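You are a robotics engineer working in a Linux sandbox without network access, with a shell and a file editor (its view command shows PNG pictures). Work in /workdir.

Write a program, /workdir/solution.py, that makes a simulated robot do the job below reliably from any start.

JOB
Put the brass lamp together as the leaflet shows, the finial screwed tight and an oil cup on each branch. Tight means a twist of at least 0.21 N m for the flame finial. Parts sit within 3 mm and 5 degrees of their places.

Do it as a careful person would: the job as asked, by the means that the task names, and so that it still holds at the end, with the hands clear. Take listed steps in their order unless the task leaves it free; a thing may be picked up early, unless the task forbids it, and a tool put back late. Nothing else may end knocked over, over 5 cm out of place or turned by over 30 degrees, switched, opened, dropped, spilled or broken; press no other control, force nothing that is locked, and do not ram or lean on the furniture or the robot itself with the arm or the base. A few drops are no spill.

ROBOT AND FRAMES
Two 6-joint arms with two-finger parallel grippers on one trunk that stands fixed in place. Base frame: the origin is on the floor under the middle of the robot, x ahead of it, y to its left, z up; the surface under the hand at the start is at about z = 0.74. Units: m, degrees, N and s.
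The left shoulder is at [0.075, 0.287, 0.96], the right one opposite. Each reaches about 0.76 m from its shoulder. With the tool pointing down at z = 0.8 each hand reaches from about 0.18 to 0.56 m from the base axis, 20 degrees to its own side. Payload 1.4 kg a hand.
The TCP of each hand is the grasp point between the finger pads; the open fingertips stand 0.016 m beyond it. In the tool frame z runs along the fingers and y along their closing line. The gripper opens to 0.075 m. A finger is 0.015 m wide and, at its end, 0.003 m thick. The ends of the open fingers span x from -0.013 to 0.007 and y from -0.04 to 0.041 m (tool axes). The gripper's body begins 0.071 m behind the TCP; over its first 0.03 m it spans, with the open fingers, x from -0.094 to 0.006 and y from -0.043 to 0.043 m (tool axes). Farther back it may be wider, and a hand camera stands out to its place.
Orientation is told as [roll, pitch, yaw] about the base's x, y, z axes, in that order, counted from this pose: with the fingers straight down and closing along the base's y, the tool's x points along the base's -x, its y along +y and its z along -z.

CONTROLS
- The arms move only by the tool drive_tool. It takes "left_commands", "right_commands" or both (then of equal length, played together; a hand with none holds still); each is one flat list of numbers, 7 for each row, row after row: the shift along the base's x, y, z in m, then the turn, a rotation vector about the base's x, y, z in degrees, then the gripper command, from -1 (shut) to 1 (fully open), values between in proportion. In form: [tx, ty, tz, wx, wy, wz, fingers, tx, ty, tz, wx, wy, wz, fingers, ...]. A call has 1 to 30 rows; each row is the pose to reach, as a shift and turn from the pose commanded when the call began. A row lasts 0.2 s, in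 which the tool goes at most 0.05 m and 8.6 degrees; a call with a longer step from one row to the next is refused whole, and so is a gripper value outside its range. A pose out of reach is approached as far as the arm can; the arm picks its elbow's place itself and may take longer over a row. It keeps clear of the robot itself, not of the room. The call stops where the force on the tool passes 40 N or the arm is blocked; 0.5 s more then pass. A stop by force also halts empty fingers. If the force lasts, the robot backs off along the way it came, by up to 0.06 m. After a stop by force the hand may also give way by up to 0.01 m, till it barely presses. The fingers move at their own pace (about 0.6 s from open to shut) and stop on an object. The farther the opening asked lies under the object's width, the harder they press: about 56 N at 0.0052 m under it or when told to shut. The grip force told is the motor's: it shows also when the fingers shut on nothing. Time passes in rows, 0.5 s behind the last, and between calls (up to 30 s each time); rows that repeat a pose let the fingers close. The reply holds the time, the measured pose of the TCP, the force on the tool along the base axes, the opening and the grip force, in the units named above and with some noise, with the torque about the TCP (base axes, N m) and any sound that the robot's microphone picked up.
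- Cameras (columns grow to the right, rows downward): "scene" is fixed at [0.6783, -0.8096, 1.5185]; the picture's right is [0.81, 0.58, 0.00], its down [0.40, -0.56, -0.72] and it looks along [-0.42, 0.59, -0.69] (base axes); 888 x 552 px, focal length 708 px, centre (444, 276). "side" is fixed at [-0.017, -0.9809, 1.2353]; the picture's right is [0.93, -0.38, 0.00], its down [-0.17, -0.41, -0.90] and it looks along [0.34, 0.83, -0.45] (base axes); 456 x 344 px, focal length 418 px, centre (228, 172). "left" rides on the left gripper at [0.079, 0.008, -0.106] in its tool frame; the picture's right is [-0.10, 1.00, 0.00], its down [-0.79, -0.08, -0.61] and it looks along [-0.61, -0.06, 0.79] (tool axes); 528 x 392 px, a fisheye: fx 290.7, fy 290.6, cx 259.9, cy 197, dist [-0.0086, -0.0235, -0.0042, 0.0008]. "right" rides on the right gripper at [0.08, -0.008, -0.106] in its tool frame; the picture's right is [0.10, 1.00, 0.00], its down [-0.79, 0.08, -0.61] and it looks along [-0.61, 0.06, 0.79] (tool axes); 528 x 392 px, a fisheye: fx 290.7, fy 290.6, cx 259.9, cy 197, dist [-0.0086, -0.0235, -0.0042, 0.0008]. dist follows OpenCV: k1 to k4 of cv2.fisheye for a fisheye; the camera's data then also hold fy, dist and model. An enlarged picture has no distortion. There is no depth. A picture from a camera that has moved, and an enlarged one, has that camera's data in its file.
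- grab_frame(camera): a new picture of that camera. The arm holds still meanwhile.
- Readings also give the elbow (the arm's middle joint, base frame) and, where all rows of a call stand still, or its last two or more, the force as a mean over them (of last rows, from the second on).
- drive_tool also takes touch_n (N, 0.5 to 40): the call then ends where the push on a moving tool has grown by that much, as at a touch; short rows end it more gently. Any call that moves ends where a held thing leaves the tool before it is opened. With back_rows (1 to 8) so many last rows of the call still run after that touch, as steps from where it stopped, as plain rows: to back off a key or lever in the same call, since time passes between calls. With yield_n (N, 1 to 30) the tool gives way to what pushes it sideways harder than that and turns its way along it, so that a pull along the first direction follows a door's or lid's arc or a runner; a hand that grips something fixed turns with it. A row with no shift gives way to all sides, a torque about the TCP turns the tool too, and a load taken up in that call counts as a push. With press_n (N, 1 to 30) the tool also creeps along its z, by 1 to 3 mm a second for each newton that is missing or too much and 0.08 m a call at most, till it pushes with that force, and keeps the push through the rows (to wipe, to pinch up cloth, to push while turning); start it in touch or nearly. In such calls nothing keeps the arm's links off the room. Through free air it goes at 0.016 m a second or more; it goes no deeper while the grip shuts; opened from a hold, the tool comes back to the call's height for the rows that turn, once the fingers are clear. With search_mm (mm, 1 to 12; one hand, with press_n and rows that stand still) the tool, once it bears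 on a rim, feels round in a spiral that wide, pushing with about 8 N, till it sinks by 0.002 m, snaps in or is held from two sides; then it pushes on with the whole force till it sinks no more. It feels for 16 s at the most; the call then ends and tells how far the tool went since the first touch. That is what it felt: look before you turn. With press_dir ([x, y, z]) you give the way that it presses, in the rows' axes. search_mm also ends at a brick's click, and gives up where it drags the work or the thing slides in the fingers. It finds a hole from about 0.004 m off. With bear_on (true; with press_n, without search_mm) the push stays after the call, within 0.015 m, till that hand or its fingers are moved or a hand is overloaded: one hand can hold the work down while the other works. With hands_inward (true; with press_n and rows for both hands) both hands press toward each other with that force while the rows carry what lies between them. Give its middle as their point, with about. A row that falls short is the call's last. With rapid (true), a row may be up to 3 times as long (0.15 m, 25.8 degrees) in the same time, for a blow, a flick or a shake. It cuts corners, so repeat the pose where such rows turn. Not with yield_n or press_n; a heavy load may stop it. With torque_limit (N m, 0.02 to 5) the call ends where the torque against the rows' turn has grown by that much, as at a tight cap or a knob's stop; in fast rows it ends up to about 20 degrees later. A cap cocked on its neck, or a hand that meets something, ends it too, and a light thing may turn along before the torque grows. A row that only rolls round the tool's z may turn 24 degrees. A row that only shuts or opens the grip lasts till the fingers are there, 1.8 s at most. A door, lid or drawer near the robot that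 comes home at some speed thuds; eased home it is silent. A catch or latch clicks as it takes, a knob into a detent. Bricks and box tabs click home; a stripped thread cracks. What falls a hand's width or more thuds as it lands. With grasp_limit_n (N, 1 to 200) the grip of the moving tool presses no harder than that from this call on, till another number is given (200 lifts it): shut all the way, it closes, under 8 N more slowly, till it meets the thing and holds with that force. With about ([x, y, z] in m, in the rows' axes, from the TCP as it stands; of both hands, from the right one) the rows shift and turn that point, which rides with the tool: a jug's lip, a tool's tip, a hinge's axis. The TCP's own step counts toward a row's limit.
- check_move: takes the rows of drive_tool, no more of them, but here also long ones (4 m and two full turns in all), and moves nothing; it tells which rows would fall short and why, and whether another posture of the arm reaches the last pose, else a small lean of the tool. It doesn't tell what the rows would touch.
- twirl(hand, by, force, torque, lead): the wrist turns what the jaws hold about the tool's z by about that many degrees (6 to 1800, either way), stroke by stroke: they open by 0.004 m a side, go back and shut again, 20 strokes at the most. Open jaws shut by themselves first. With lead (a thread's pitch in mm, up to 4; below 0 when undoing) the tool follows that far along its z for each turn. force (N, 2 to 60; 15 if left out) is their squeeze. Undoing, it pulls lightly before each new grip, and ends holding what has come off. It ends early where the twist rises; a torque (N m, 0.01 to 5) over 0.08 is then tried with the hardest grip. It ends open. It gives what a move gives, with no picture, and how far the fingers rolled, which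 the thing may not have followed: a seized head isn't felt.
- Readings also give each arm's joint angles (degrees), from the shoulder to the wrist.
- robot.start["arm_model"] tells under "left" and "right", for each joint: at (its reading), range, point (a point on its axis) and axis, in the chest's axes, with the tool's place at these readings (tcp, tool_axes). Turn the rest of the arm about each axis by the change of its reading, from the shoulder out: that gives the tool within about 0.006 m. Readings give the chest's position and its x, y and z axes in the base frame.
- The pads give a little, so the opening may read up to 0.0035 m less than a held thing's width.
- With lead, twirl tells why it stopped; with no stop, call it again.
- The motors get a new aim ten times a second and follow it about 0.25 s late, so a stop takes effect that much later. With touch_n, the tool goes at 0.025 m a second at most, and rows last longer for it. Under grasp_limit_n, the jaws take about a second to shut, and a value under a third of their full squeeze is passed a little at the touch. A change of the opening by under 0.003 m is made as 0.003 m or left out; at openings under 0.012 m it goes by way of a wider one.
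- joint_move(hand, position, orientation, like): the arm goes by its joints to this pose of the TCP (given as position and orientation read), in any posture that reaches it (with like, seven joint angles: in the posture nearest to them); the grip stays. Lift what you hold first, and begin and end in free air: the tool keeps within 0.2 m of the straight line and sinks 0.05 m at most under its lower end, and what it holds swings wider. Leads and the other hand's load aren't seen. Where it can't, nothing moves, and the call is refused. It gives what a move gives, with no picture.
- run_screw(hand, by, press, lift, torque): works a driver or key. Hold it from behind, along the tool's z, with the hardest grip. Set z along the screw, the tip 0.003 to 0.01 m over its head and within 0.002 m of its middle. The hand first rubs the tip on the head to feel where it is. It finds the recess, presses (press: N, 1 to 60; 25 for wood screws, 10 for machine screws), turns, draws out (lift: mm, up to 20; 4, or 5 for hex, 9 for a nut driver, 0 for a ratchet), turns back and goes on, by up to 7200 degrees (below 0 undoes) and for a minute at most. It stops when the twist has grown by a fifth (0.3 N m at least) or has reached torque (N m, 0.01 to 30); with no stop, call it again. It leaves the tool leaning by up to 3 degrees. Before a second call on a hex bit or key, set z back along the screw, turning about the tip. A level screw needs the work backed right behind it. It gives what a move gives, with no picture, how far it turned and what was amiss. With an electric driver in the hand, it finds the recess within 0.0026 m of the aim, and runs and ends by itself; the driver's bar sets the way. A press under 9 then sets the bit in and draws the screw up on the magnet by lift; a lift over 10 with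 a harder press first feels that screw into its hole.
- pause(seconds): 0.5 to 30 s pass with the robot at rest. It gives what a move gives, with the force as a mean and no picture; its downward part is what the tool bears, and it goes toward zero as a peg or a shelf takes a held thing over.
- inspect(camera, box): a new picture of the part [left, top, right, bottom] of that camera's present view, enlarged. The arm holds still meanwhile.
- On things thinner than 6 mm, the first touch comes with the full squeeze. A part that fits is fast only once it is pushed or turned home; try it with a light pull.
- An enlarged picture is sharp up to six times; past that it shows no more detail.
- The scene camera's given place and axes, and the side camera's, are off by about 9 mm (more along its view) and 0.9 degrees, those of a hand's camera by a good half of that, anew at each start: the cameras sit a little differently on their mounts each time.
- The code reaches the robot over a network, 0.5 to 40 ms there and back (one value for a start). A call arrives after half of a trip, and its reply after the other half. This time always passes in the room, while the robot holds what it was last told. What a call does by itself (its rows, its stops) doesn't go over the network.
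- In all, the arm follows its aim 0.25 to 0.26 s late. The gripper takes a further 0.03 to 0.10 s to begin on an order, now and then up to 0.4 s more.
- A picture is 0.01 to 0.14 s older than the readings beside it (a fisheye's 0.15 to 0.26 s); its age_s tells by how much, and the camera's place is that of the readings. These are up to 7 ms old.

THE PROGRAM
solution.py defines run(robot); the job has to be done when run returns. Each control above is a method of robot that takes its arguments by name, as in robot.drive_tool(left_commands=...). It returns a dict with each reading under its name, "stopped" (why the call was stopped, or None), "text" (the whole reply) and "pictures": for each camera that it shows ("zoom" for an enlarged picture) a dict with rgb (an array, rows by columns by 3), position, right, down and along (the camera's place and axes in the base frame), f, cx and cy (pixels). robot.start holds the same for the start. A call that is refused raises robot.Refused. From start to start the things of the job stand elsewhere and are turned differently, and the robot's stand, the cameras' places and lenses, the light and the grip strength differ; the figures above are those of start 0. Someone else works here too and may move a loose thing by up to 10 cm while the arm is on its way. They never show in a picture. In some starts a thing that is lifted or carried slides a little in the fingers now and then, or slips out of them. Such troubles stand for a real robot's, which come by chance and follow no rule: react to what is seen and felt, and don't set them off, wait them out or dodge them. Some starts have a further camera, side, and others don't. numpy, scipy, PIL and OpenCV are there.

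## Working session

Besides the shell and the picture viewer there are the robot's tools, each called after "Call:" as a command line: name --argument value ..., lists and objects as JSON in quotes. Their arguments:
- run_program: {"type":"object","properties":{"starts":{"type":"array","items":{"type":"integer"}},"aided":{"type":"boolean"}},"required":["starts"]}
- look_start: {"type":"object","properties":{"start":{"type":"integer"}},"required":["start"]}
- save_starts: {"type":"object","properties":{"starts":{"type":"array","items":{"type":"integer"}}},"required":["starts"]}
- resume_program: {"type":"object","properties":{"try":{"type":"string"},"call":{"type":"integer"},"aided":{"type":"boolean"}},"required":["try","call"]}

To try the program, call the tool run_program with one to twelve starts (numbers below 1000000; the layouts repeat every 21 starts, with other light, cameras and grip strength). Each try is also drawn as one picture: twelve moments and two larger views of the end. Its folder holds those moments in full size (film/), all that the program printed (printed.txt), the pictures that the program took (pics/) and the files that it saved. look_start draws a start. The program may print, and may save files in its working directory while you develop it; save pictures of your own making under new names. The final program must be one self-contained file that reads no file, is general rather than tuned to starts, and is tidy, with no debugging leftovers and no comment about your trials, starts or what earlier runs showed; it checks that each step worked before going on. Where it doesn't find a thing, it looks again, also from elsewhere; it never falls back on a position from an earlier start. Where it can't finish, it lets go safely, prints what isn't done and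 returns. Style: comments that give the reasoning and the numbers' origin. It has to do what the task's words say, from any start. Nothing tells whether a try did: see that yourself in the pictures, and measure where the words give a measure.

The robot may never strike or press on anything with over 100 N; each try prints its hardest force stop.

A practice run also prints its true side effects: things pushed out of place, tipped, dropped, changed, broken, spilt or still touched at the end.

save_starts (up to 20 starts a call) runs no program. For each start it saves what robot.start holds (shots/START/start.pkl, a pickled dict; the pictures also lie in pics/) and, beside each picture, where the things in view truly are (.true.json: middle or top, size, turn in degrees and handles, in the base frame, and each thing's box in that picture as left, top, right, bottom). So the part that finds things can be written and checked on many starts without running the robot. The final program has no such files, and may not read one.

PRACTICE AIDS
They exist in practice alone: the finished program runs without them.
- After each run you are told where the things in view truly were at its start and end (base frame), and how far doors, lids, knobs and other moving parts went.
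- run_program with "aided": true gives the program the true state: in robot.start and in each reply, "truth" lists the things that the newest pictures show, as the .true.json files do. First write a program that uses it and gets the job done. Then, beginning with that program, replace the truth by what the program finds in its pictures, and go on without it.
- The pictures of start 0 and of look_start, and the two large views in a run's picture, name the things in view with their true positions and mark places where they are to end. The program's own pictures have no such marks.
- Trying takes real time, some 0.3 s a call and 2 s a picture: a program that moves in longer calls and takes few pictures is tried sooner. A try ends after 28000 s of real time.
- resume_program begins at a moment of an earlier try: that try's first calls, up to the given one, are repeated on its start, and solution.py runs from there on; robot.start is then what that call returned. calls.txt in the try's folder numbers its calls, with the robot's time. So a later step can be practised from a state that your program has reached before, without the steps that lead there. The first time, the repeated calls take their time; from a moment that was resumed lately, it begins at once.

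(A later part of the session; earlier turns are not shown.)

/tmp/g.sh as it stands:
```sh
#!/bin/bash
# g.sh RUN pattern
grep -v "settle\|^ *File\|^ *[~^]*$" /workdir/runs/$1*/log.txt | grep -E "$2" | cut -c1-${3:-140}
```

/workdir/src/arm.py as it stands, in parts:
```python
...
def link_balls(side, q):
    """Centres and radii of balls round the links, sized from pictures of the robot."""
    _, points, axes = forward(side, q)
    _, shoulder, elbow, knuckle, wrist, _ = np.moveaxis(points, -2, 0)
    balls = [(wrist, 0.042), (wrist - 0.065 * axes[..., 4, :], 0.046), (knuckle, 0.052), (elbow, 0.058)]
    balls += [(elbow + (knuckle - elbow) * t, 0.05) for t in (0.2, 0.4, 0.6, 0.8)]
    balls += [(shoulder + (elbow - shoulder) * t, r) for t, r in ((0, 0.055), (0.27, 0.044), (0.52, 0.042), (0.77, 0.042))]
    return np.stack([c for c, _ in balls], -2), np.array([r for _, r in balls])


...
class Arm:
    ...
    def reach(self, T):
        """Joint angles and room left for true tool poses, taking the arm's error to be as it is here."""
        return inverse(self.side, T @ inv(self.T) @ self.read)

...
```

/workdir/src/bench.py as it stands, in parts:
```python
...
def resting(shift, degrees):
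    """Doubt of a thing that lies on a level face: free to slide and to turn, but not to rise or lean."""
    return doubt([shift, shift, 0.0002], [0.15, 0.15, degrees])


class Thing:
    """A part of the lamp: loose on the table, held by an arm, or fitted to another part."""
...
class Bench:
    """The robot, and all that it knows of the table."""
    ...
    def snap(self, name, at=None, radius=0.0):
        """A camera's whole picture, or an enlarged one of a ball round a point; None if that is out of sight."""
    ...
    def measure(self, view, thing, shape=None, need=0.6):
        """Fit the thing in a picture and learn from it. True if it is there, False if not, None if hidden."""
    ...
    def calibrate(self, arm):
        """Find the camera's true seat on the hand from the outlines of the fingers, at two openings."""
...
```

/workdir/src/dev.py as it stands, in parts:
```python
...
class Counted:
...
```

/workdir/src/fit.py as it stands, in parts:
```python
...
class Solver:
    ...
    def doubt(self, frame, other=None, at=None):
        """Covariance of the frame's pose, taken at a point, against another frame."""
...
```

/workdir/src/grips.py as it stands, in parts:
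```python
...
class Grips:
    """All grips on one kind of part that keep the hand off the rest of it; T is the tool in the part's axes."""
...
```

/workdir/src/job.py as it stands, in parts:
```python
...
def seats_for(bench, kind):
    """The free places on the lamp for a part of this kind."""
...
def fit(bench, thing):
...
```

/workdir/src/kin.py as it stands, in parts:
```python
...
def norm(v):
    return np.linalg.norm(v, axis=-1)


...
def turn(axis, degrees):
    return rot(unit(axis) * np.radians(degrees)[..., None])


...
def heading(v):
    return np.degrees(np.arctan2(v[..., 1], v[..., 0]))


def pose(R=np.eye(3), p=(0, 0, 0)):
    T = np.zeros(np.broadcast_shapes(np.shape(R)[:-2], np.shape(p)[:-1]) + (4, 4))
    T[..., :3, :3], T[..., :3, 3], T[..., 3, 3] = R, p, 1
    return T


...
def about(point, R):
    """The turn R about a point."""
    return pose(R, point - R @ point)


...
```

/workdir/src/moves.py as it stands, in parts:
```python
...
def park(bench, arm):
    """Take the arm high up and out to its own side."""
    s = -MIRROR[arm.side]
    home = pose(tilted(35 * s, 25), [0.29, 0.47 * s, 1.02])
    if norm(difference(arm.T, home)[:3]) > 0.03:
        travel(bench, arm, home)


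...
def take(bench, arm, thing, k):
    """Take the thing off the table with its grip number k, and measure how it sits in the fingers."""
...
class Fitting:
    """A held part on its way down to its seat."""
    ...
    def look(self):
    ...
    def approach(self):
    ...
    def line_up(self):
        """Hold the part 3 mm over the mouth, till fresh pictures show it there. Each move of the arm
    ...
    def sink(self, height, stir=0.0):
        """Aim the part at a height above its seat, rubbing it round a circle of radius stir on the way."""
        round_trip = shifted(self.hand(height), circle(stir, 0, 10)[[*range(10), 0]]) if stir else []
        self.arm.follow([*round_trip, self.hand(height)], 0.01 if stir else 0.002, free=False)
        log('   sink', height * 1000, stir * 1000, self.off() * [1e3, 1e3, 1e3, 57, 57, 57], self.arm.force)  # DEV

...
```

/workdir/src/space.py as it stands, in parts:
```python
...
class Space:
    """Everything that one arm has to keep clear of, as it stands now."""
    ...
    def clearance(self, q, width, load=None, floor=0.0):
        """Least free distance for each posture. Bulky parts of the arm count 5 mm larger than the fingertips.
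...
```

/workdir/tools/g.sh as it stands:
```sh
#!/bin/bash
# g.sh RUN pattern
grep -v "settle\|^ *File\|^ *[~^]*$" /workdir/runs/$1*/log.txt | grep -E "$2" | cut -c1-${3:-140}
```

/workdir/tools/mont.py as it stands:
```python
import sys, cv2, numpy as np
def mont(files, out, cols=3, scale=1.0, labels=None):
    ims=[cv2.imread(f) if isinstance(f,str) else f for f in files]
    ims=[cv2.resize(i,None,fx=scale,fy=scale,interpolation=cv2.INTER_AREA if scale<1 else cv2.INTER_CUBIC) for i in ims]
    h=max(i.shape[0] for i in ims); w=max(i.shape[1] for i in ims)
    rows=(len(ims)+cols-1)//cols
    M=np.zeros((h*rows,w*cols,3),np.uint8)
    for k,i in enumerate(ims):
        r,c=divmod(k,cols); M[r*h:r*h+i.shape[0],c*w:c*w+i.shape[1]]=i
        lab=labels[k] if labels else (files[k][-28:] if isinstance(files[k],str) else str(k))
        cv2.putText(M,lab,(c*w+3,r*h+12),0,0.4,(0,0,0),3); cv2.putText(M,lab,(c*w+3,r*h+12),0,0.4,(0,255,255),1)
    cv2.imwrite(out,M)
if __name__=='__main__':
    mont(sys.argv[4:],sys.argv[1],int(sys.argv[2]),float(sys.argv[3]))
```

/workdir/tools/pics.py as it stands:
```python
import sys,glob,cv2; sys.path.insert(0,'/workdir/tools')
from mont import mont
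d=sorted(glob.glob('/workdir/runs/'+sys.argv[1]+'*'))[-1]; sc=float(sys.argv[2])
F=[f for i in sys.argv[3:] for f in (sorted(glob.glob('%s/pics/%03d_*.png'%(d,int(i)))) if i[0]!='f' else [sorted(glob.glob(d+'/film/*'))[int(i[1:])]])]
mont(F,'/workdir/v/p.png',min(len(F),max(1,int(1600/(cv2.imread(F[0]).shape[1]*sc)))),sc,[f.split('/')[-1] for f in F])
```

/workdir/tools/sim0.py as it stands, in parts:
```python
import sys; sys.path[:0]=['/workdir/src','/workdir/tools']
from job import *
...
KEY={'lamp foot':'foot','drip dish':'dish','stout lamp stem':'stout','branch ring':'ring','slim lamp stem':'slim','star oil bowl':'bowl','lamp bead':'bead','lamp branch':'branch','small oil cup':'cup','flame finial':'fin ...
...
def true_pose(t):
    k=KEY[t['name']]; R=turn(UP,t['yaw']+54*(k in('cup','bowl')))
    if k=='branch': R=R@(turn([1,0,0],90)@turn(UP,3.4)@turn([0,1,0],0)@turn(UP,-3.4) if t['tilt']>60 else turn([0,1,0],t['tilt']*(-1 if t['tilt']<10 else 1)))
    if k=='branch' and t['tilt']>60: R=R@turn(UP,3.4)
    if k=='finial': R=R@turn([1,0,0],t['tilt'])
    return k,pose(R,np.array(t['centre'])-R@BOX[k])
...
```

```bash
cd /workdir; tail -30 runs/017_start5/log.txt | cut -c1-170; echo ------; tools/g.sh 017_start0 "PLAN|TROUBLE|CRASH|seated|closed|in hand|astray|SOUND|sink|lowered" 150
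```

```text
 113    fit#61 right ring q 0.61 sur 9 share 1.00 [1.1 2.  2.2] 
 113    fit#62 right ring+ q 0.60 sur 5 share 1.00 [1.2 2.5 2.3] REJECTED
 113    fit#63 right ring+ q 0.96 sur 2 share 1.00 [1.2 2.8 3.4] 
 114       settle [-0.5 -1.7 -1.3  0.2 -0.8 -0.3] [ 0.2 -0.2  1.8 -3.8  0.   0.4]
 115       settle [-1.  -1.5 -1.1 -0.8  3.  -3.4] [ 0.2 -0.2  0.2 -2.5  0.   0.4]
 116       settle [-0.  -0.7 -0.6 -0.2 -2.1  0.5] [ 0.2 -0.2 -0.5 -1.8  0.   0.9]
 116 before close [ 0.   0.7  0.6  0.2  2.1 -0.5]
 117 closed 57.2 58.0
 118 astray right stopped in row 6 (right hand): the held thing left the tool; the commanded pose is now the measured one [-1.9  0.1 -4.5 -6.7  6.6  0.1] [ 0.8 -0.7 -1.7]
 118 TROUBLE the right arm was stopped or fell short
 118 CRASH                ~~^^^^^^^^
  File "/workdir/src/exp.py", line 27, in do
    try: return fit(b,thing)
                ~~~^^^^^^^^^
  File "/workdir/src/job.py", line 33, in fit
    take(bench, way.arm, thing, way.grip)
    ~~~~^^^^^^^^^^^^^^^^^^^^^^^^^^^^^^^^^
  File "/workdir/src/moves.py", line 91, in take
    arm.follow([shifted(arm.T, 0.012 * UP), standoff(shifted(arm.T, 0.012 * UP), 0.04)], 0.01)
    ~~~~~~~~~~^^^^^^^^^^^^^^^^^^^^^^^^^^^^^^^^^^^^^^^^^^^^^^^^^^^^^^^^^^^^^^^^^^^^^^^^^^^^^^^^
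  File "/workdir/src/arm.py", line 166, in follow
    self.steer(q, free)
    ~~~~~~~~~~^^^^^^^^^
  File "/workdir/src/arm.py", line 154, in steer
    self.play(forward(self.side, aims)[0])
    ~~~~~~~~~^^^^^^^^^^^^^^^^^^^^^^^^^^^^^
  File "/workdir/src/arm.py", line 144, in play
    raise Trouble(f'the {self.side} arm was stopped or fell short')
kin.Trouble: the right arm was stopped or fell short

------
  18 PLAN dish 0.89 left 276 23
  25 closed 23.2 24.0
  27 in hand 22.5 [ 0.   0.3 -0.3 -0.5 -0.8  0.5]
  43    sink 174.77 0.0 [  0.9  -0.1 177.   -0.3   0.   -0.1] [ 0.5  1.  -0.4]
  44    sink 170.01 0.0 [  1.1   0.6 172.3  -0.2  -0.1   0.1] [-0.6 -0.6 -2.1]
  45    sink 165.34 0.0 [  1.2   0.4 167.1  -0.2  -0.1   0.1] [-0.4  0.4 -0.3]
  46    sink 160.08 0.0 [  1.5   0.3 163.3  -0.2  -0.1   0.2] [ 0.5 -0.2 -1.1]
  47    sink 156.5 0.0 [  1.3   0.1 159.2  -0.2  -0.1   0.2] [-0.2  0.5 -1.6]
  48    lowered 141.44 0.0 [ 0.8 -0.2  1.6 -4.  -3.5  2.5] [ 0.6  0.7 -0.6]
  49    lowered 123.64 0.0 [ 0.9 -0.3  1.5 -1.3 -2.1  3.8] [ 0.  -0.2 -1.3]
  50    lowered 105.83 0.0 [ 0.1 -0.1  2.1 -3.5 -2.4  1.8] [ 0.2 -0.1 -1.8]
  51    lowered 88.03 0.0 [ 0.8 -0.4  3.  -1.7 -5.7 -0. ] [-0.9  0.6 -1.5]
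  53    lowered 70.22 16.14 [-0.2 -0.2  1.4  5.2 -2.1 -1. ] [ 0.2  0.  -0.5]
  54    lowered 52.42 16.14 [ 0.1 -0.2  1.   6.4  0.9  0.6] [-1.1 -0.8 -0.7]
  55    lowered 34.61 16.14 [ 0.1 -0.2  2.3  4.6 -0.   0.6] [ 0.4 -1.1 -0.4]
  56    lowered 16.81 16.14 [ 0.  -0.1  1.   7.6  3.3  0.4] [ 0.1  0.5 -0.4]
  57    lowered -1.0 16.14 [ 0.3 -0.3  3.2  4.3  0.6  0.5] [-1.7  2.2  1.4]
  62 seated [[0, 0], [0, 0], [1, 1], [1, 1]] [-0.1 -0.2 -0.3  0.   0.  -0. ]
  62 PLAN stout 0.61 left 2380 5
  70 closed 39.0 38.7
  72 in hand 39.0 [ 0.5  0.1 -0.1  0.1 -0.2  0.2]
  83    sink 155.34 0.0 [  0.7   0.7 157.2  -0.3  -0.2   0.2] [-0.1 -0.7 -1.1]
  84    sink 150.21 0.0 [  0.2   1.5 150.3  -0.1  -0.1   0.2] [ 1.1 -0.8  0. ]
  85    sink 143.27 0.0 [  0.4   1.1 144.   -0.2  -0.2   0.2] [ 0.5 -0.2 -0.6]
  86    sink 137.05 0.0 [  0.5   0.9 137.7  -0.2  -0.2   0.2] [-0.2 -0.8 -1.6]
  87    lowered 120.37 0.0 [ 0.1  0.9  0.8 -3.1 -3.6  4.2] [ 1.  -0.6 -1.4]
  88    lowered 103.03 0.0 [-0.   0.2  2.  -4.7 -6.1  5.3] [ 0.3  0.3 -0.9]
  89    lowered 85.69 0.0 [ 0.4  0.3  2.3 -4.7 -7.2  7.4] [-0.1 -0.7 -0.7]
  90    lowered 68.36 0.0 [ 0.1  0.2  2.4 -6.6 -7.5  7. ] [-0.2 -1.5  0.4]
  92    lowered 51.02 15.82 [-0.5 -0.2  3.2 -6.3 -2.1  3.8] [ 0.  -1.2  0. ]
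  93    lowered 33.68 15.82 [-0.1  0.5  1.9 -4.7 -1.3  6.3] [-0.4 -0.4 -0.6]
  94    lowered 16.34 15.82 [-0.   0.4  2.9 -2.9 -1.9  6.9] [ 0.3 -0.3 -1.3]
  95    lowered -1.0 15.82 [ 0.4 -0.6  2.9 -3.1 -0.5  6.4] [-1.1  1.1 -0.9]
 101 seated [[1, 1], [0, 0], [1, 1], [1, 1]] [-0.2  0.1 -0.1  0.1  0.2  0. ]
 101 PLAN ring 0.95 left 770 23
 110 closed 57.3 58.0
 112 in hand 57.3 [-0.2 -0.1  0.3 -0.1  0.5 -0.3]
 120    sink 113.89 0.0 [  0.2   1.3 113.1   0.3   0.4   0. ] [ 0.2 -0.2 -1.1]
 121    sink 106.07 0.0 [  0.6   0.9 106.1   0.1   0.3   0.1] [ 1.4  0.  -1.7]
 122    sink 99.12 0.0 [ 0.8  0.9 97.3  0.3  0.4  0.2] [ 0.5  1.  -1.8]
 123    lowered 80.93 0.0 [-0.1  0.9 -1.9  3.5  6.6  1.1] [-0.9  0.2 -1.9]
 124    lowered 64.55 0.0 [ 0.   0.4 -1.2  3.3  6.7  0.8] [-0.4  0.3 -1.6]
 125    lowered 48.16 0.0 [ 0.5  0.2 -0.4  0.1  3.2  2.7] [ 0.5 -0.4 -1.6]
 126    lowered 31.77 0.0 [0.  0.3 0.1 1.6 4.5 1.9] [-0.1  0.6 -2. ]
 127    lowered 15.39 0.0 [ 0.1 -0.   0.1 -1.8  3.1  1.8] [ 0.1 -0.9 -2.2]
 133 seated [[1, 1], [0, 0], [1, 1], [1, 1]] [ 0.  -0.1 -0.3  0.   0.1 -0.5]
 133 PLAN slim 0.36 left 292 12
 144 closed 25.5 26.4
 146 in hand 25.5 [-0.6 -0.   0.1  0.   0.5 -0.2]
 157    sink 95.43 0.0 [ 1.2 -0.5 99.2 -0.6 -0.3  0. ] [ 0.   0.2 -0.3]
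 158    sink 92.21 0.0 [ 1.8 -0.7 95.6 -0.6 -0.3  0.1] [ 0.3  0.1 -1. ]
 159    sink 88.64 0.0 [ 1.3  0.  90.5 -0.4 -0.2  0.1] [ 0.7 -0.1 -1.2]
 160    sink 83.45 0.0 [ 1.7 -0.4 85.1 -0.4 -0.2  0.2] [ 0.8  0.5 -0.1]
 161    sink 78.5 0.0 [ 1.7 -0.1 81.3 -0.6 -0.3  0.2] [-0.7  0.4  0. ]
 162    lowered 64.86 0.0 [ 0.8 -0.2  2.5 -8.5 -3.4  1.8] [ 0.   0.  -0.6]
 163    lowered 48.4 0.0 [ 0.7  0.1  1.2 -5.2 -1.9  3.3] [-0.9 -1.2 -0.2]
 164    lowered 31.93 0.0 [ 0.5 -0.4  2.9 -8.6 -3.3  2.5] [-0.6 -0.8 -0.7]
 165    lowered 15.47 0.0 [ 0.7 -0.2  2.5 -5.3 -1.8  5.1] [0.1 0.4 0.5]
 166    lowered -1.0 0.0 [ 0.2 -0.1  3.1 -7.1 -1.9  4. ] [-0.8  0.5  0. ]
 172 seated [[1, 1], [0, 0], [1, 1], [1, 1]] [-0.2 -0.  -0.4  0.1  0.   0. ]
 172 PLAN branch 1.83 right 840 3
 182 closed 18.7 20.0
 184 in hand 18.7 [ 4.   0.7  0.9 -1.3 -0.8 -0.5]
 195    sink 11.46 0.0 [ 0.6  0.5 13.  -0.1 -0.   0.1] [ 0.9  0.3 -0.4]
 196    sink 6.02 0.0 [ 0.3  0.2  7.5 -0.  -0.   0.1] [ 0.2  0.2 -1.2]
 197    sink 0.53 0.0 [ 0.2  0.2  1.8 -0.1  0.  -0. ] [ 0.9 -0.4 -0.4]
 198    sink -6.0 1.5 [ 1.4 -0.3 -0.9 -0.2 -0.6  0.3] [-0.2  0.1  0.6]
 205 seated [[1, 1], [1, 1], [1, 1], [1, 0]] [ 0.3  0.6 -0.9 -2.2  0.9 -1.1]
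 205 PLAN branch 2.16 right 826 0
 216 closed 18.7 20.0
 218 in hand 18.7 [-1.7  0.6  0.2 -0.6 -0.9 -0.5]
 226    sink 12.46 0.0 [ 0.3 -0.  11.5  0.1 -0.4 -0.1] [-0.2 -0.2 -0.4]
 227    sink 6.0 0.0 [ 0.4 -0.1  5.1  0.  -0.3 -0.2] [ 0.2 -0.1 -0.8]
 228    sink -1.0 0.0 [ 0.8  0.3 -0.3  0.  -0.3 -0.2] [-0.6 -0.1  2.5]
 229    sink -6.0 1.5 [ 0.7  0.8 -0.5  0.3 -0.3 -0.2] [0.8 0.5 3.3]
 236 seated [[1, 1], [1, 1], [1, 1], [1, 1]] [ 0.1  0.8 -0.7 -1.6 -2.7 -0.5]
 236 PLAN bowl 0.41 left 1119 16
 244 closed 24.3 24.0
 246 in hand 24.3 [ 0.7  0.4 -0.5 -0.5 -1.7 -0.5]
 257    sink 44.61 0.0 [-0.2 -0.2 45.6 -0.   0.1  0. ] [-0.1 -0.5 -1.4]
 258    sink 38.57 0.0 [-0.1 -0.4 40.8 -0.   0.1  0. ] [ 0.3 -0.2 -1.6]
 259    sink 33.77 0.0 [-0.4 -0.3 37.  -0.2  0.  -0.1] [ 0.1 -0.1 -0.4]
 260    sink 29.97 0.0 [-0.4 -0.3 32.9 -0.2  0.  -0.2] [-1.   0.2 -1.8]
 261    sink 28.5 0.0 [-0.3 -0.1 31.5 -0.3 -0.  -0. ] [ 0.3  0.5 -0.8]
 262    lowered 15.25 0.0 [-0.1 -0.2  1.7 -3.7 -0.1  0. ] [-0.6 -0.8 -1.5]
 263    lowered -1.0 0.0 [ 0.6 -0.7  1.7 -2.1  0.5  0.6] [-0.1 -0.5 -1.4]
 270 seated [[1, 1], [1, 1], [1, 1], [1, 1]] [ 0.6  0.4 -0.4 -0.3  0.7  0.7]
 270 PLAN bead 1.32 left 1374 11
 281 closed 26.7 30.0
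 283 in hand 26.7 [ 1.   0.2  0.3 -1.1  0.6  0.4]
 295    sink 21.41 0.0 [-0.   0.5 23.7 -0.  -0.  -0. ] [1.  0.  0.5]
 296    sink 16.67 0.0 [ 0.1  0.2 18.2 -0.  -0.  -0.1] [ 0.2 -0.2  0. ]
 297    sink 11.22 0.0 [ 0.   0.3 13.7 -0.  -0.  -0.1] [-0.3 -0.6  0. ]
 298    sink 6.65 0.0 [ 0.1  0.3  8.3 -0.  -0.  -0.1] [ 0.3 -0.9  0.3]
 299    sink 2.5 0.0 [ 0.3  0.   4.  -0.1 -0.1 -0.1] [0.3 0.2 0.4]
 300    lowered -1.0 0.0 [ 0.4 -0.5  2.8 -7.1 -3.2 -2.9] [ 0.4 -0.5  1.6]
 307 seated [[1, 1], [1, 1], [1, 1], [1, 1]] [ 0.4 -0.9  0.2  0.1  0.1 -0. ]
```

View /workdir/runs/017_start0/film.png

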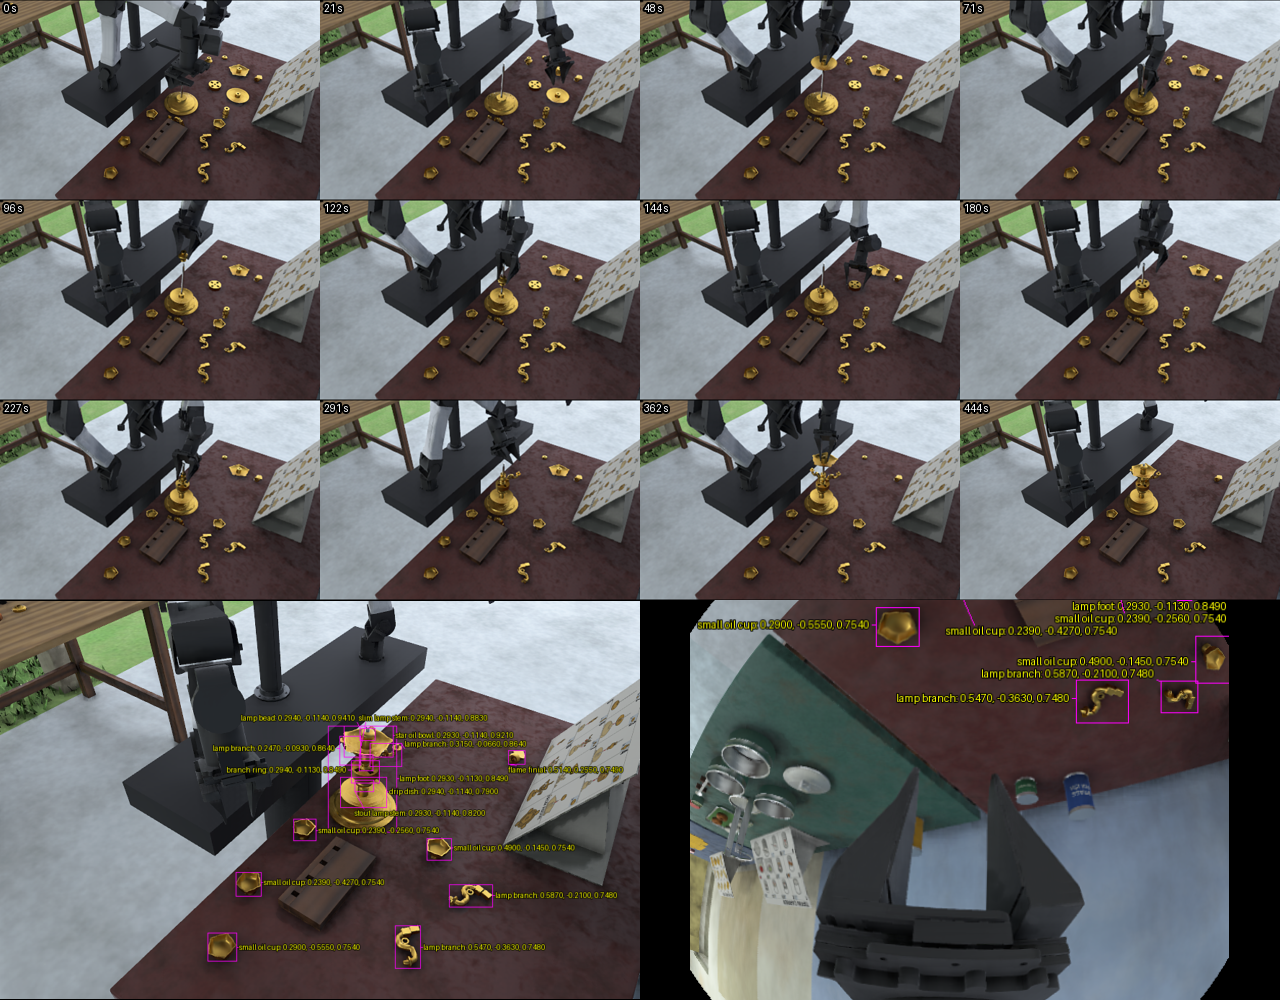

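```bash
cd /workdir; cat > src/exp.py <<'E'
from job import *
import sys,pickle; sys.path.insert(0,'/workdir/tools')
from sim0 import true_pose, KEY
DEV.on=True
def alltruth(robot):
    seen={}; pics={}
    for c in ('scene','side','left','right'):
        try: r=robot.grab_frame(camera=c)
        except robot.Refused: continue
        pics.update(r['pictures'])
        for t in r.get('truth',[]): seen[tuple(t['centre'])]=t
    return list(seen.values()),dict(r,pictures=pics)
def setup(robot):
    robot=Counted(robot)
    if 'left' not in robot.start.get('pictures',{}) or 'scene' not in robot.start['pictures']: robot.truth,robot.start=alltruth(robot)
    b=Bench(robot); order=['foot','dish','stout','ring','slim','branch','bowl','bead','finial','cup']
    for t in sorted(robot.truth,key=lambda t:order.index(KEY[t['name']])):
        k,T=true_pose(t); th=Thing(b,k,T,resting(.001,0 if k in ROUND else 2)+(doubt(.0005,2) if t['tilt'] else 0))
        if k!='foot' and t['centre'][2]>.785:
            s=seats_for(b,k); P=s.poses; j=np.argmin(norm(P[:,:3,3]-T[:3,3])*100+norm(P[:,:3,0]-T[:3,0]))
            th.frame.put(pose(turn(UP,heading(T[:3,0])),P[j][:3,3]),doubt(.0005,1),s.holders[j].frame); th.fitted=True
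        b.things.append(th); th.fitted|=k=='foot'
    for a in b.arms: park(b,a)
    for a in b.arms: log('calib',b.calibrate(a))
    DEV.on=False
    for name in b.cameras:
        v=b.snap(name)
        for t in sorted(b.things,key=lambda t:-t.shape.radius)[:9]: b.measure(v,t)
    DEV.on=True
    return b
def save(b,*more):
    r=b.robot; b.robot=None
    pickle.dump((b,)+more,open('ckpt_%d.pkl'%DEV.calls,'wb')); b.robot=r; log('CKPT')
def load(robot,run,call):
    import glob
    out=pickle.load(open(glob.glob('/workdir/runs/%s*/ckpt_%d.pkl'%(run,call))[0],'rb')); b=out[0]
    b.robot=Counted(robot); DEV.calls=call
    for t in b.things: t.shape=SHAPE[t.kind]; t.shapes=[t.shape,SHAPE['rod']] if t.kind=='foot' else [t.shape]
    return out if len(out)>1 else b
def tell(b,*names):
    r=b.robot.grab_frame(camera='scene')
    for t in r.get('truth',[]):
        if KEY[t['name']] in names: log('TRUE',{k:v for k,v in t.items() if k not in('size','box','handles')})
def refresh(b,thing):
    r=b.robot.grab_frame(camera='scene'); L=[true_pose(t) for t in r['truth']]
    L=[T for k,T in L if k==thing.kind and all(norm(T[:3,3]-o.T[:3,3])>.01 for o in b.things if o is not thing)]
    if L: thing.frame.put(min(L,key=lambda T:norm(T[:3,3]-thing.T[:3,3])),resting(.002,0 if thing.kind in ROUND else 2))
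    thing.lost=False
def do(b,kind):
    for attempt in range(3):
        L=[t for t in b.things if t.kind==kind and not t.fitted]; s=seats_for(b,kind)
        thing=min(L,key=lambda t:Way(b,t,s).cost) if len(L)>1 else L[0]
        try: return fit(b,thing)
        except Trouble as e:
            log('TROUBLE',e)
            if any(a.held for a in b.arms): raise
            for a in b.arms: park(b,a)
            refresh(b,thing)
def guarded(f):
    def run(robot):
        import traceback
        try: f(robot)
        except Exception: log('CRASH',traceback.format_exc()[-900:]); print('crash')
    return run
E
cat > solution.py <<'E'
import sys; sys.path.insert(0,'/workdir/src')
from exp import *
@guarded
def run(robot):
    DEV.calls=309
    b=setup(robot)
    tell(b,'branch','ring','finial','bead','foot')
    save(b)
    thing=[t for t in b.things if t.kind=='finial'][0]; seats=seats_for(b,'finial')
    way=Way(b,thing,seats); log('PLAN',way.cost,way.arm.side,way.grip,Grips.of('finial').T[way.grip]*1000)
    take(b,way.arm,thing,way.grip)
    f=Fitting(b,way.arm,seats); f.approach(); f.line_up(); log('q',way.arm.q, way.arm.T[:3,:3].T*100)
    save(b,f)
    for h in (.009,.007,.005,.003,.001,-.002):
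        f.sink(h); log(b.robot.last[way.arm.side+'_ft_torque'])
    tell(b,'finial')
    save(b,f)
E
tail -3 runs/017_start0/calls.txt | cut -c1-200; head -3 runs/017_start0/calls.txt | cut -c1-200
```

```text
307 434.6 s inspect
308 440.3 s drive_tool
309 444.0 s drive_tool
1 5.0 s drive_tool
2 8.2 s drive_tool
3 9.7 s drive_tool
```

Call:
resume_program --try "runs/017_start0" --call 309 --aided true

```text
start 0: the program ran to its end; ended at 444 s after 4 calls; force stops 0; side effects: none; picture: runs/018_start0/film.png
truly, at the start (base frame, m): lamp foot middle [0.293, -0.113, 0.849], turned 173.0 degrees; drip dish middle [0.48, 0.073, 0.75], turned -162.0 degrees; stout lamp stem middle [0.252, 0.227, 0.76], turned -108.0 degrees; branch ring middle [0.364, 0.075, 0.749], turned 166.0 degrees; slim lamp stem middle [0.486, -0.074, 0.765], turned 49.0 degrees; star oil bowl middle [0.413, 0.248, 0.753], turned -13.0 degrees; lamp bead middle [0.301, 0.322, 0.747], turned 110.0 degrees; lamp branch middle [0.587, -0.21, 0.748], turned -106.0 degrees; small oil cup middle [0.49, -0.145, 0.754], turned -30.0 degrees; lamp branch middle [0.486, -0.243, 0.748], turned -54.0 degrees; small oil cup middle [0.239, -0.256, 0.754], turned 56.0 degrees; lamp branch middle [0.335, -0.224, 0.753], turned 179.0 degrees; small oil cup middle [0.29, -0.555, 0.754], turned 54.0 degrees; lamp branch middle [0.547, -0.363, 0.748], turned -45.0 degrees; small oil cup middle [0.239, -0.427, 0.754], turned -44.0 degrees; flame finial middle [0.514, 0.255, 0.749], turned 170.0 degrees
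truly, at the end (base frame, m): lamp foot middle [0.293, -0.113, 0.849], turned 173.0 degrees; drip dish middle [0.294, -0.114, 0.79], turned 165.0 degrees; stout lamp stem middle [0.293, -0.114, 0.82], turned -110.0 degrees; branch ring middle [0.294, -0.113, 0.849], turned 157.0 degrees; slim lamp stem middle [0.294, -0.114, 0.883], turned -60.0 degrees; star oil bowl middle [0.293, -0.114, 0.921], turned -16.0 degrees; lamp bead middle [0.294, -0.114, 0.941], turned -30.0 degrees; lamp branch middle [0.587, -0.21, 0.748], turned -106.0 degrees; small oil cup middle [0.49, -0.145, 0.754], turned -30.0 degrees; lamp branch middle [0.315, -0.066, 0.864], turned 67.0 degrees; small oil cup middle [0.239, -0.256, 0.754], turned 56.0 degrees; lamp branch middle [0.247, -0.093, 0.864], turned 157.0 degrees; small oil cup middle [0.29, -0.555, 0.754], turned 54.0 degrees; lamp branch middle [0.547, -0.363, 0.748], turned -45.0 degrees; small oil cup middle [0.239, -0.427, 0.754], turned -44.0 degrees; flame finial middle [0.514, 0.255, 0.749], turned 170.0 degrees
crash
```

```bash
cd /workdir; cat runs/018_start0/log.txt | tail -20; cat runs/018_start0/calls.txt | tail -5; python3 -c "
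import json;d=json.load(open('shots/0/pics/000_scene.true.json'));print({k:v for k,v in d.items() if k!='things'});print(d['things'][0]);print(d['things'][-1])"
```

```text
 313 CRASH Traceback (most recent call last):
  File "/workdir/src/exp.py", line 62, in run
    try: f(robot)
         ~^^^^^^^
  File "solution.py", line 6, in run
    b=setup(robot)
  File "/workdir/src/exp.py", line 16, in setup
    b=Bench(robot); order=['foot','dish','stout','ring','slim','branch','bowl','bead','finial','cup']
  File "/workdir/src/bench.py", line 60, in __init__
    self.arms = [Arm(self, side) for side in SIDES]
                 ~~~^^^^^^^^^^^^
  File "/workdir/src/arm.py", line 68, in __init__
    self.read = self.command = read_pose(bench.robot.start, side)
                               ~~~~~~~~~^^^^^^^^^^^^^^^^^^^^^^^^^
  File "/workdir/src/kin.py", line 140, in read_pose
    R = Rotation.from_euler('xyz', reply[side + '_orientation'], degrees=True).as_matrix() @ DOWN
                                   ~~~~~^^^^^^^^^^^^^^^^^^^^^^^
KeyError: 'left_orientation'

309 444.0 s drive_tool
310 444.1 s grab_frame
311 444.1 s grab_frame
312 444.2 s grab_frame
313 444.2 s grab_frame
{'time_s': 0.0}
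{'name': 'lamp foot', 'centre': [0.293, -0.113, 0.849], 'size': [0.15, 0.15, 0.219], 'yaw': 173.0, 'tilt': 0, 'foot_top_z': [0.74, 0.959], 'box': [455, 235, 550, 320]}
{'name': 'flame finial', 'centre': [0.514, 0.255, 0.749], 'size': [0.032, 0.026, 0.06], 'yaw': 170.0, 'tilt': 101, 'foot_top_z': [0.727, 0.771], 'box': [705, 207, 728, 226]}
```

```bash
cd /workdir; sed -i 's/return list(seen.values()),dict(r,pictures=pics)/return list(seen.values()),dict(robot.start,pictures=pics)/' src/exp.py
```

```text
(no output)
```

Call:
resume_program --try "runs/017_start0" --call 309 --aided true

```text
start 0: the program ran to its end; ended at 496 s after 53 calls; force stops 0; side effects: lp finial is still touched; picture: runs/019_start0/film.png
truly, at the start (base frame, m): lamp foot middle [0.293, -0.113, 0.849], turned 173.0 degrees; drip dish middle [0.48, 0.073, 0.75], turned -162.0 degrees; stout lamp stem middle [0.252, 0.227, 0.76], turned -108.0 degrees; branch ring middle [0.364, 0.075, 0.749], turned 166.0 degrees; slim lamp stem middle [0.486, -0.074, 0.765], turned 49.0 degrees; star oil bowl middle [0.413, 0.248, 0.753], turned -13.0 degrees; lamp bead middle [0.301, 0.322, 0.747], turned 110.0 degrees; lamp branch middle [0.587, -0.21, 0.748], turned -106.0 degrees; small oil cup middle [0.49, -0.145, 0.754], turned -30.0 degrees; lamp branch middle [0.486, -0.243, 0.748], turned -54.0 degrees; small oil cup middle [0.239, -0.256, 0.754], turned 56.0 degrees; lamp branch middle [0.335, -0.224, 0.753], turned 179.0 degrees; small oil cup middle [0.29, -0.555, 0.754], turned 54.0 degrees; lamp branch middle [0.547, -0.363, 0.748], turned -45.0 degrees; small oil cup middle [0.239, -0.427, 0.754], turned -44.0 degrees; flame finial middle [0.514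, 0.255, 0.749], turned 170.0 degrees
truly, at the end (base frame, m): lamp foot middle [0.293, -0.113, 0.849], turned 173.0 degrees; drip dish middle [0.294, -0.114, 0.79], turned 165.0 degrees; stout lamp stem middle [0.293, -0.114, 0.82], turned -110.0 degrees; branch ring middle [0.294, -0.113, 0.849], turned 157.0 degrees; slim lamp stem middle [0.294, -0.114, 0.883], turned -60.0 degrees; star oil bowl middle [0.293, -0.114, 0.921], turned -16.0 degrees; lamp bead middle [0.294, -0.114, 0.941], turned -30.0 degrees; lamp branch middle [0.587, -0.21, 0.748], turned -106.0 degrees; small oil cup middle [0.49, -0.145, 0.754], turned -30.0 degrees; lamp branch middle [0.315, -0.066, 0.864], turned 67.0 degrees; small oil cup middle [0.239, -0.256, 0.754], turned 56.0 degrees; lamp branch middle [0.247, -0.093, 0.864], turned 157.0 degrees; small oil cup middle [0.29, -0.555, 0.754], turned 54.0 degrees; lamp branch middle [0.547, -0.363, 0.748], turned -45.0 degrees; small oil cup middle [0.239, -0.427, 0.754], turned -44.0 degrees; flame finial middle [0.295, -0.118, 0.989], turned 25.0 degrees
```

```bash
cd /workdir; tools/g.sh 019 "." 220 | tail -70
```

```text
 316    fit#1 left jaws q 1.00 sur 2 share 0.44 [ 1.2 -0.3  4.8] 
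 316    fit#2 left jaws q 0.99 sur 3 share 0.52 [-0.1  0.2  0.2] 
 319    fit#3 left jaws q 1.00 sur 1 share 0.50 [ 0.3  0.2 -0.2] 
 319    fit#4 left jaws q 0.98 sur 1 share 0.45 [ 0.2  0.2 -0.1] 
 319 calib True
 322    fit#5 right jaws q 0.97 sur 1 share 0.49 [ 2.2 -2.6 -1.7] 
 322    fit#6 right jaws q 0.98 sur 1 share 0.47 [-0.1  0.2  0.3] 
 325    fit#7 right jaws q 0.94 sur 2 share 0.49 [ 1.  -0.6 -0.9] 
 325    fit#8 right jaws q 0.87 sur 0 share 0.44 [ 0.3 -0.1 -0.2] 
 325 calib True
 330 TRUE {'name': 'lamp foot', 'centre': [0.293, -0.113, 0.849], 'yaw': 173.0, 'tilt': 0, 'foot_top_z': [0.74, 0.959]}
 330 TRUE {'name': 'branch ring', 'centre': [0.294, -0.113, 0.849], 'yaw': 157.0, 'tilt': 0, 'foot_top_z': [0.84, 0.858]}
 330 TRUE {'name': 'lamp bead', 'centre': [0.294, -0.114, 0.941], 'yaw': -30.0, 'tilt': 0, 'foot_top_z': [0.934, 0.948]}
 330 TRUE {'name': 'lamp branch', 'centre': [0.587, -0.21, 0.748], 'yaw': -106.0, 'tilt': 90, 'foot_top_z': [0.736, 0.761]}
 330 TRUE {'name': 'lamp branch', 'centre': [0.315, -0.066, 0.864], 'yaw': 67.0, 'tilt': 3, 'foot_top_z': [0.837, 0.891]}
 330 TRUE {'name': 'lamp branch', 'centre': [0.247, -0.093, 0.864], 'yaw': 157.0, 'tilt': 3, 'foot_top_z': [0.837, 0.891]}
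 330 TRUE {'name': 'lamp branch', 'centre': [0.547, -0.363, 0.748], 'yaw': -45.0, 'tilt': 90, 'foot_top_z': [0.736, 0.761]}
 330 TRUE {'name': 'flame finial', 'centre': [0.514, 0.255, 0.749], 'yaw': 170.0, 'tilt': 101, 'foot_top_z': [0.727, 0.771]}
 330 CKPT
 330 PLAN 1.16 left 60 [[   0.  1000.     0.     0. ]
 [ 173.6    0.  -984.8    7.9]
 [-984.8    0.  -173.6    7.1]
 [   0.     0.     0.  1000. ]]
 333    fit#9 left finial q 0.77 sur 2 share 1.00 [-1.3  3.7  1.1] 
 335    fit#10 left finial q 0.75 sur 2 share 1.00 [ 1.4 -0.8  1.1] 
 338 before close [ 1.7  0.6  0.9 -0.4 -4.6  1.7]
 339 closed 24.5 26.0
 341    fit#11 left finial q 0.77 sur 2 share 0.69 [-0.2  0.1  0.2] 
 341 in hand 24.5 [ 0.2  0.2  1.  -1.3 -0.9  2.2]
 343 face right 24 35 0.27
 345    fit#12 left tip q 0.75 sur 6 share 0.38 [11.3  1.5 -2.6] 
 345    fit#13 left finial q 0.80 sur 1 share 0.69 [ 0.   0.2 -0. ] 
 346    fit#14 right finial q 0.50 sur 4 share 0.80 [ 3.5 -7.2  2.2] REJECTED
 346    fit#15 right finial+ q 0.58 sur 6 share 0.81 [ 4.1 -9.4 -1.4] REJECTED
 346    fit#16 right finial+ q 0.61 sur 2 share 0.82 [ 3.8 -9.4 -2.6] REJECTED
 347    fit#17 scene tip q 1.00 sur 2 share 0.34 [-0.3  0.4 -0.4] 
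 347    fit#18 scene finial q 0.85 sur 1 share 0.77 [ 0.5 -0.7 -0. ] 
 348    fit#19 side tip q 0.70 sur 0 share 0.32 [ 0.1  0.3 -0.1] 
 348    fit#20 side tip+ q 0.74 sur 0 share 0.32 [ 0.1  0.  -0.2] 
 348    fit#21 side tip+ q 1.00 sur 1 share 0.32 [-0.7 -2.4 -0.3] 
 348    fit#22 side finial q 0.60 sur 1 share 0.72 [-0.7  0.9 -2.6] REJECTED
 348    fit#23 side finial+ q 0.98 sur 13 share 0.74 [-0.8  0.6 -2.2] 
 348 off [-10.4  -0.3  26.7   3.6  -0.9  11.3] sd [12.2 34.3 10.3 12.7  5.4 12.1]
 352    fit#24 left tip q 1.00 sur 0 share 0.22 [ 1.1  0.6 -0.4] 
 352    fit#25 left finial q 0.95 sur 1 share 0.60 [ 0.3 -0.5  0.9] 
 353    fit#26 right finial q 0.90 sur 5 share 0.78 [ 9.4 -2.8 -2.9] 
 354    fit#27 scene finial q 0.98 sur 7 share 0.75 [ 0.9  2.1 -1.1] 
 355    fit#28 side tip q 0.93 sur 0 share 0.21 [-0.   0.1 -0. ] 
 355    fit#29 side finial q 0.86 sur 11 share 0.71 [ 0.9  2.7 -1.9] 
 355 off [ 0.2 -0.4 12.7  0.2  0.9  1. ] sd [2.2 6.3 3.  4.3 3.3 7.3]
 355 q [ 49.5   9.4 133.5 -39.5  59.7  -3. ] [[-12.7  16.4 -97.8]
 [ 97.5  20.5  -9.2]
 [ 18.5 -96.5 -18.6]]
 355 CKPT
 356    sink 9.0 0.0 [-0.6 -1.3 11.7 -0.4 -0.4 -0.2] [ 0.   0.4 -1.5]
 356 [-0.02, -0.04, -0.01]
 357    sink 7.0 0.0 [-0.5 -1.7 11.5 -0.5 -0.4 -0.3] [-1.1  0.6  0.3]
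 357 [0.03, 0.01, 0.01]
 358    sink 5.0 0.0 [ 0.1 -2.4 11.6 -1.  -0.7 -0.3] [0.  0.2 0.4]
 358 [0.01, 0.03, -0.04]
 359    sink 3.0 0.0 [ 0.9 -3.2 11.3 -1.3 -1.  -0.3] [0.4 0.2 1. ]
 359 [0.04, 0.02, 0.02]
 360    sink 1.0 0.0 [ 1.7 -3.7 11.3 -1.7 -1.4 -0.2] [0.3 0.9 0.9]
 360 [0.03, 0.03, -0.01]
 361    sink -2.0 0.0 [ 2.1 -4.4 11.4 -2.  -1.7 -0.2] [-0.1  0.5  1.9]
 361 [0.07, 0.04, -0.04]
 362 TRUE {'name': 'flame finial', 'centre': [0.295, -0.118, 0.989], 'yaw': 25.0, 'tilt': 4, 'foot_top_z': [0.958, 1.02]}
 362 CKPT
```

```bash
cd /workdir; ls runs/019_start0/pics | tail -12; python3 tools/pics.py 019 0.7 352 353 354 355
```

```text
393_zoom.json
393_zoom.png
397_zoom.json
397_zoom.png
398_zoom.json
398_zoom.png
399_zoom.json
399_zoom.png
400_zoom.json
400_zoom.png
407_scene.json
407_scene.png
```

View /workdir/v/p.png

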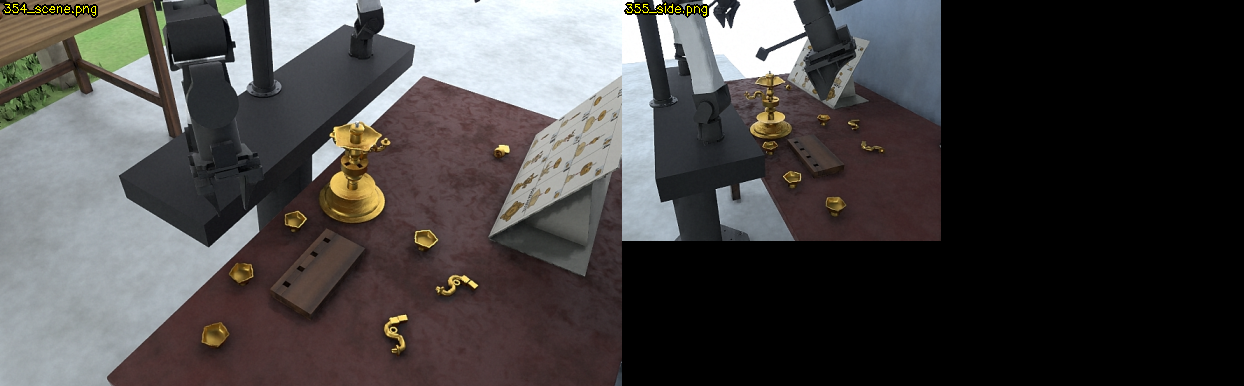

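```bash
cd /workdir; python3 tools/pics.py 019 0.6 397 398 399 400; python3 - <<'E'
import cv2
a=cv2.imread('/workdir/v/p.png'); f=cv2.imread('/workdir/runs/019_start0/film.png')[600:]
import numpy as np
w=max(a.shape[1],f.shape[1]); o=np.zeros((a.shape[0]+f.shape[0],w,3),np.uint8); o[:a.shape[0],:a.shape[1]]=a; o[a.shape[0]:,:f.shape[1]]=f; cv2.imwrite('/workdir/v/p.png',o)
E
```

```text
(no output)
```

View /workdir/v/p.png

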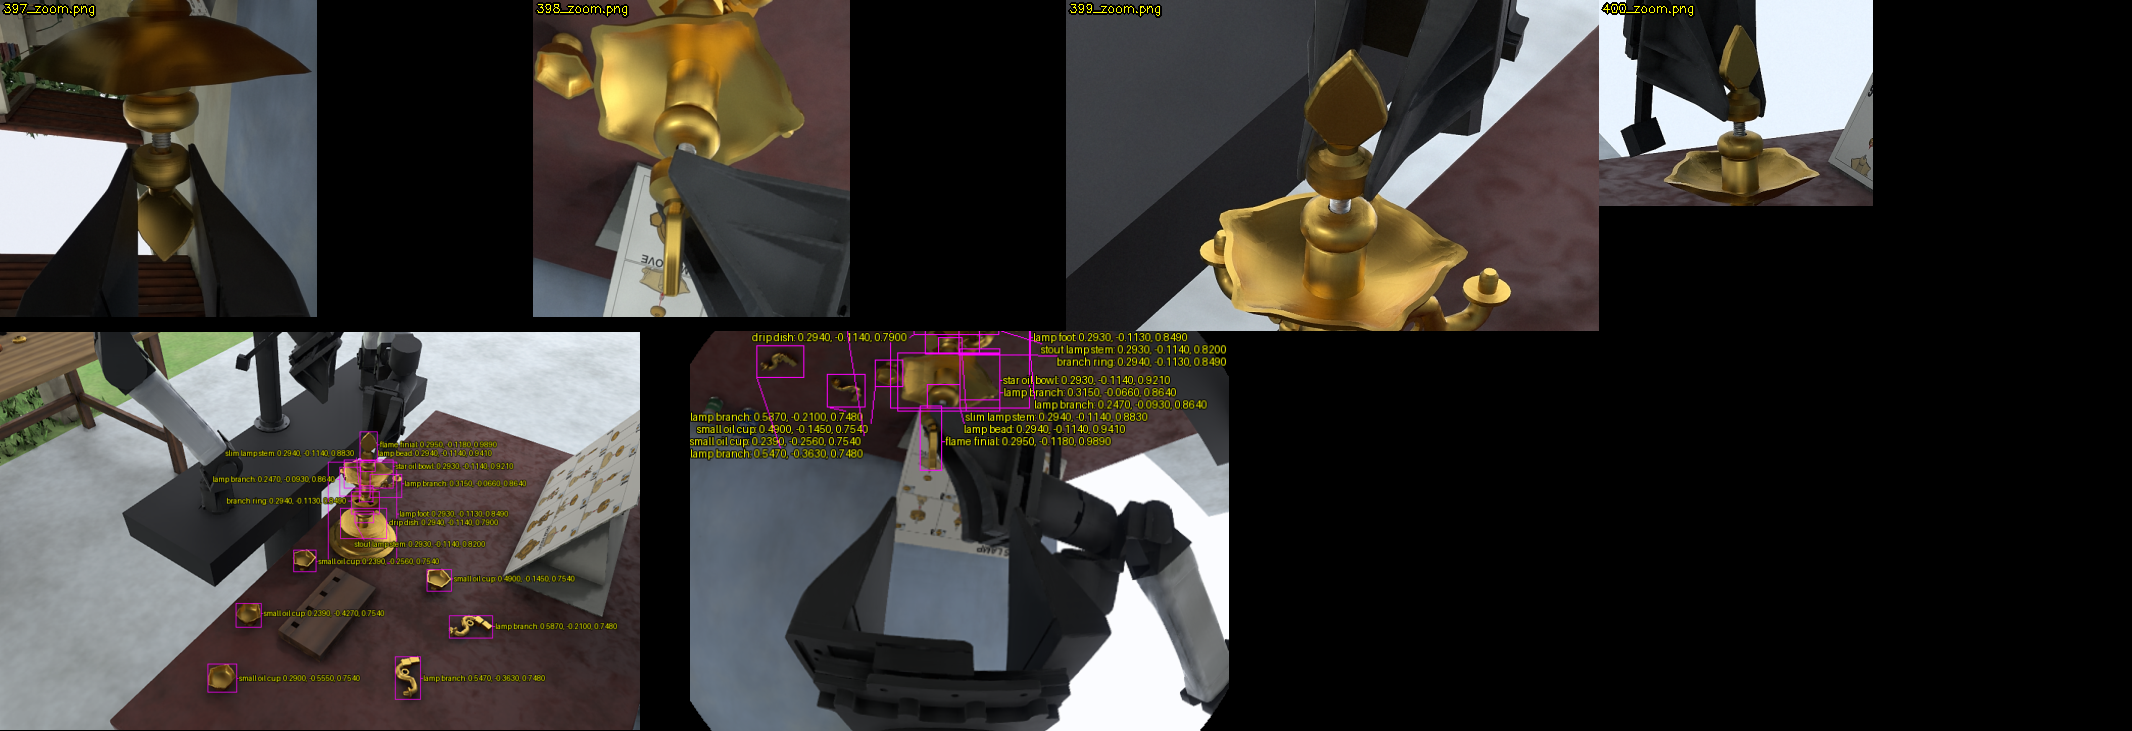

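```bash
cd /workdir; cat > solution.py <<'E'
import sys; sys.path.insert(0,'/workdir/src')
from exp import *
@guarded
def run(robot):
    b,f=load(robot,'019',355); arm=f.arm
    f.subjects=[(f.holder,SHAPE['tip']),(f.thing,f.thing.shape)]
    for h in (.009,.008,.007,.007,.006,.006,.005,.005,.004,.004):
        f.sink(h); f.aside[:2]-=.6*f.off()[:2]
        if f.off()[2]<.009: break
    tell(b,'finial')
    f.sink(h,.0015); f.sink(h-.003,.001); f.sink(h-.006)
    tell(b,'finial'); f.look()
    save(b,f)
    ax=f.holder.T[:3,3]
    for d in range(-170,171,20):
        T=about(ax,turn(UP,d))@arm.T; q,room=arm.reach(T); log(d,room,Space(b,arm,other=False).clearance(q,arm.width)*1000,q)
E
```

```text
(no output)
```

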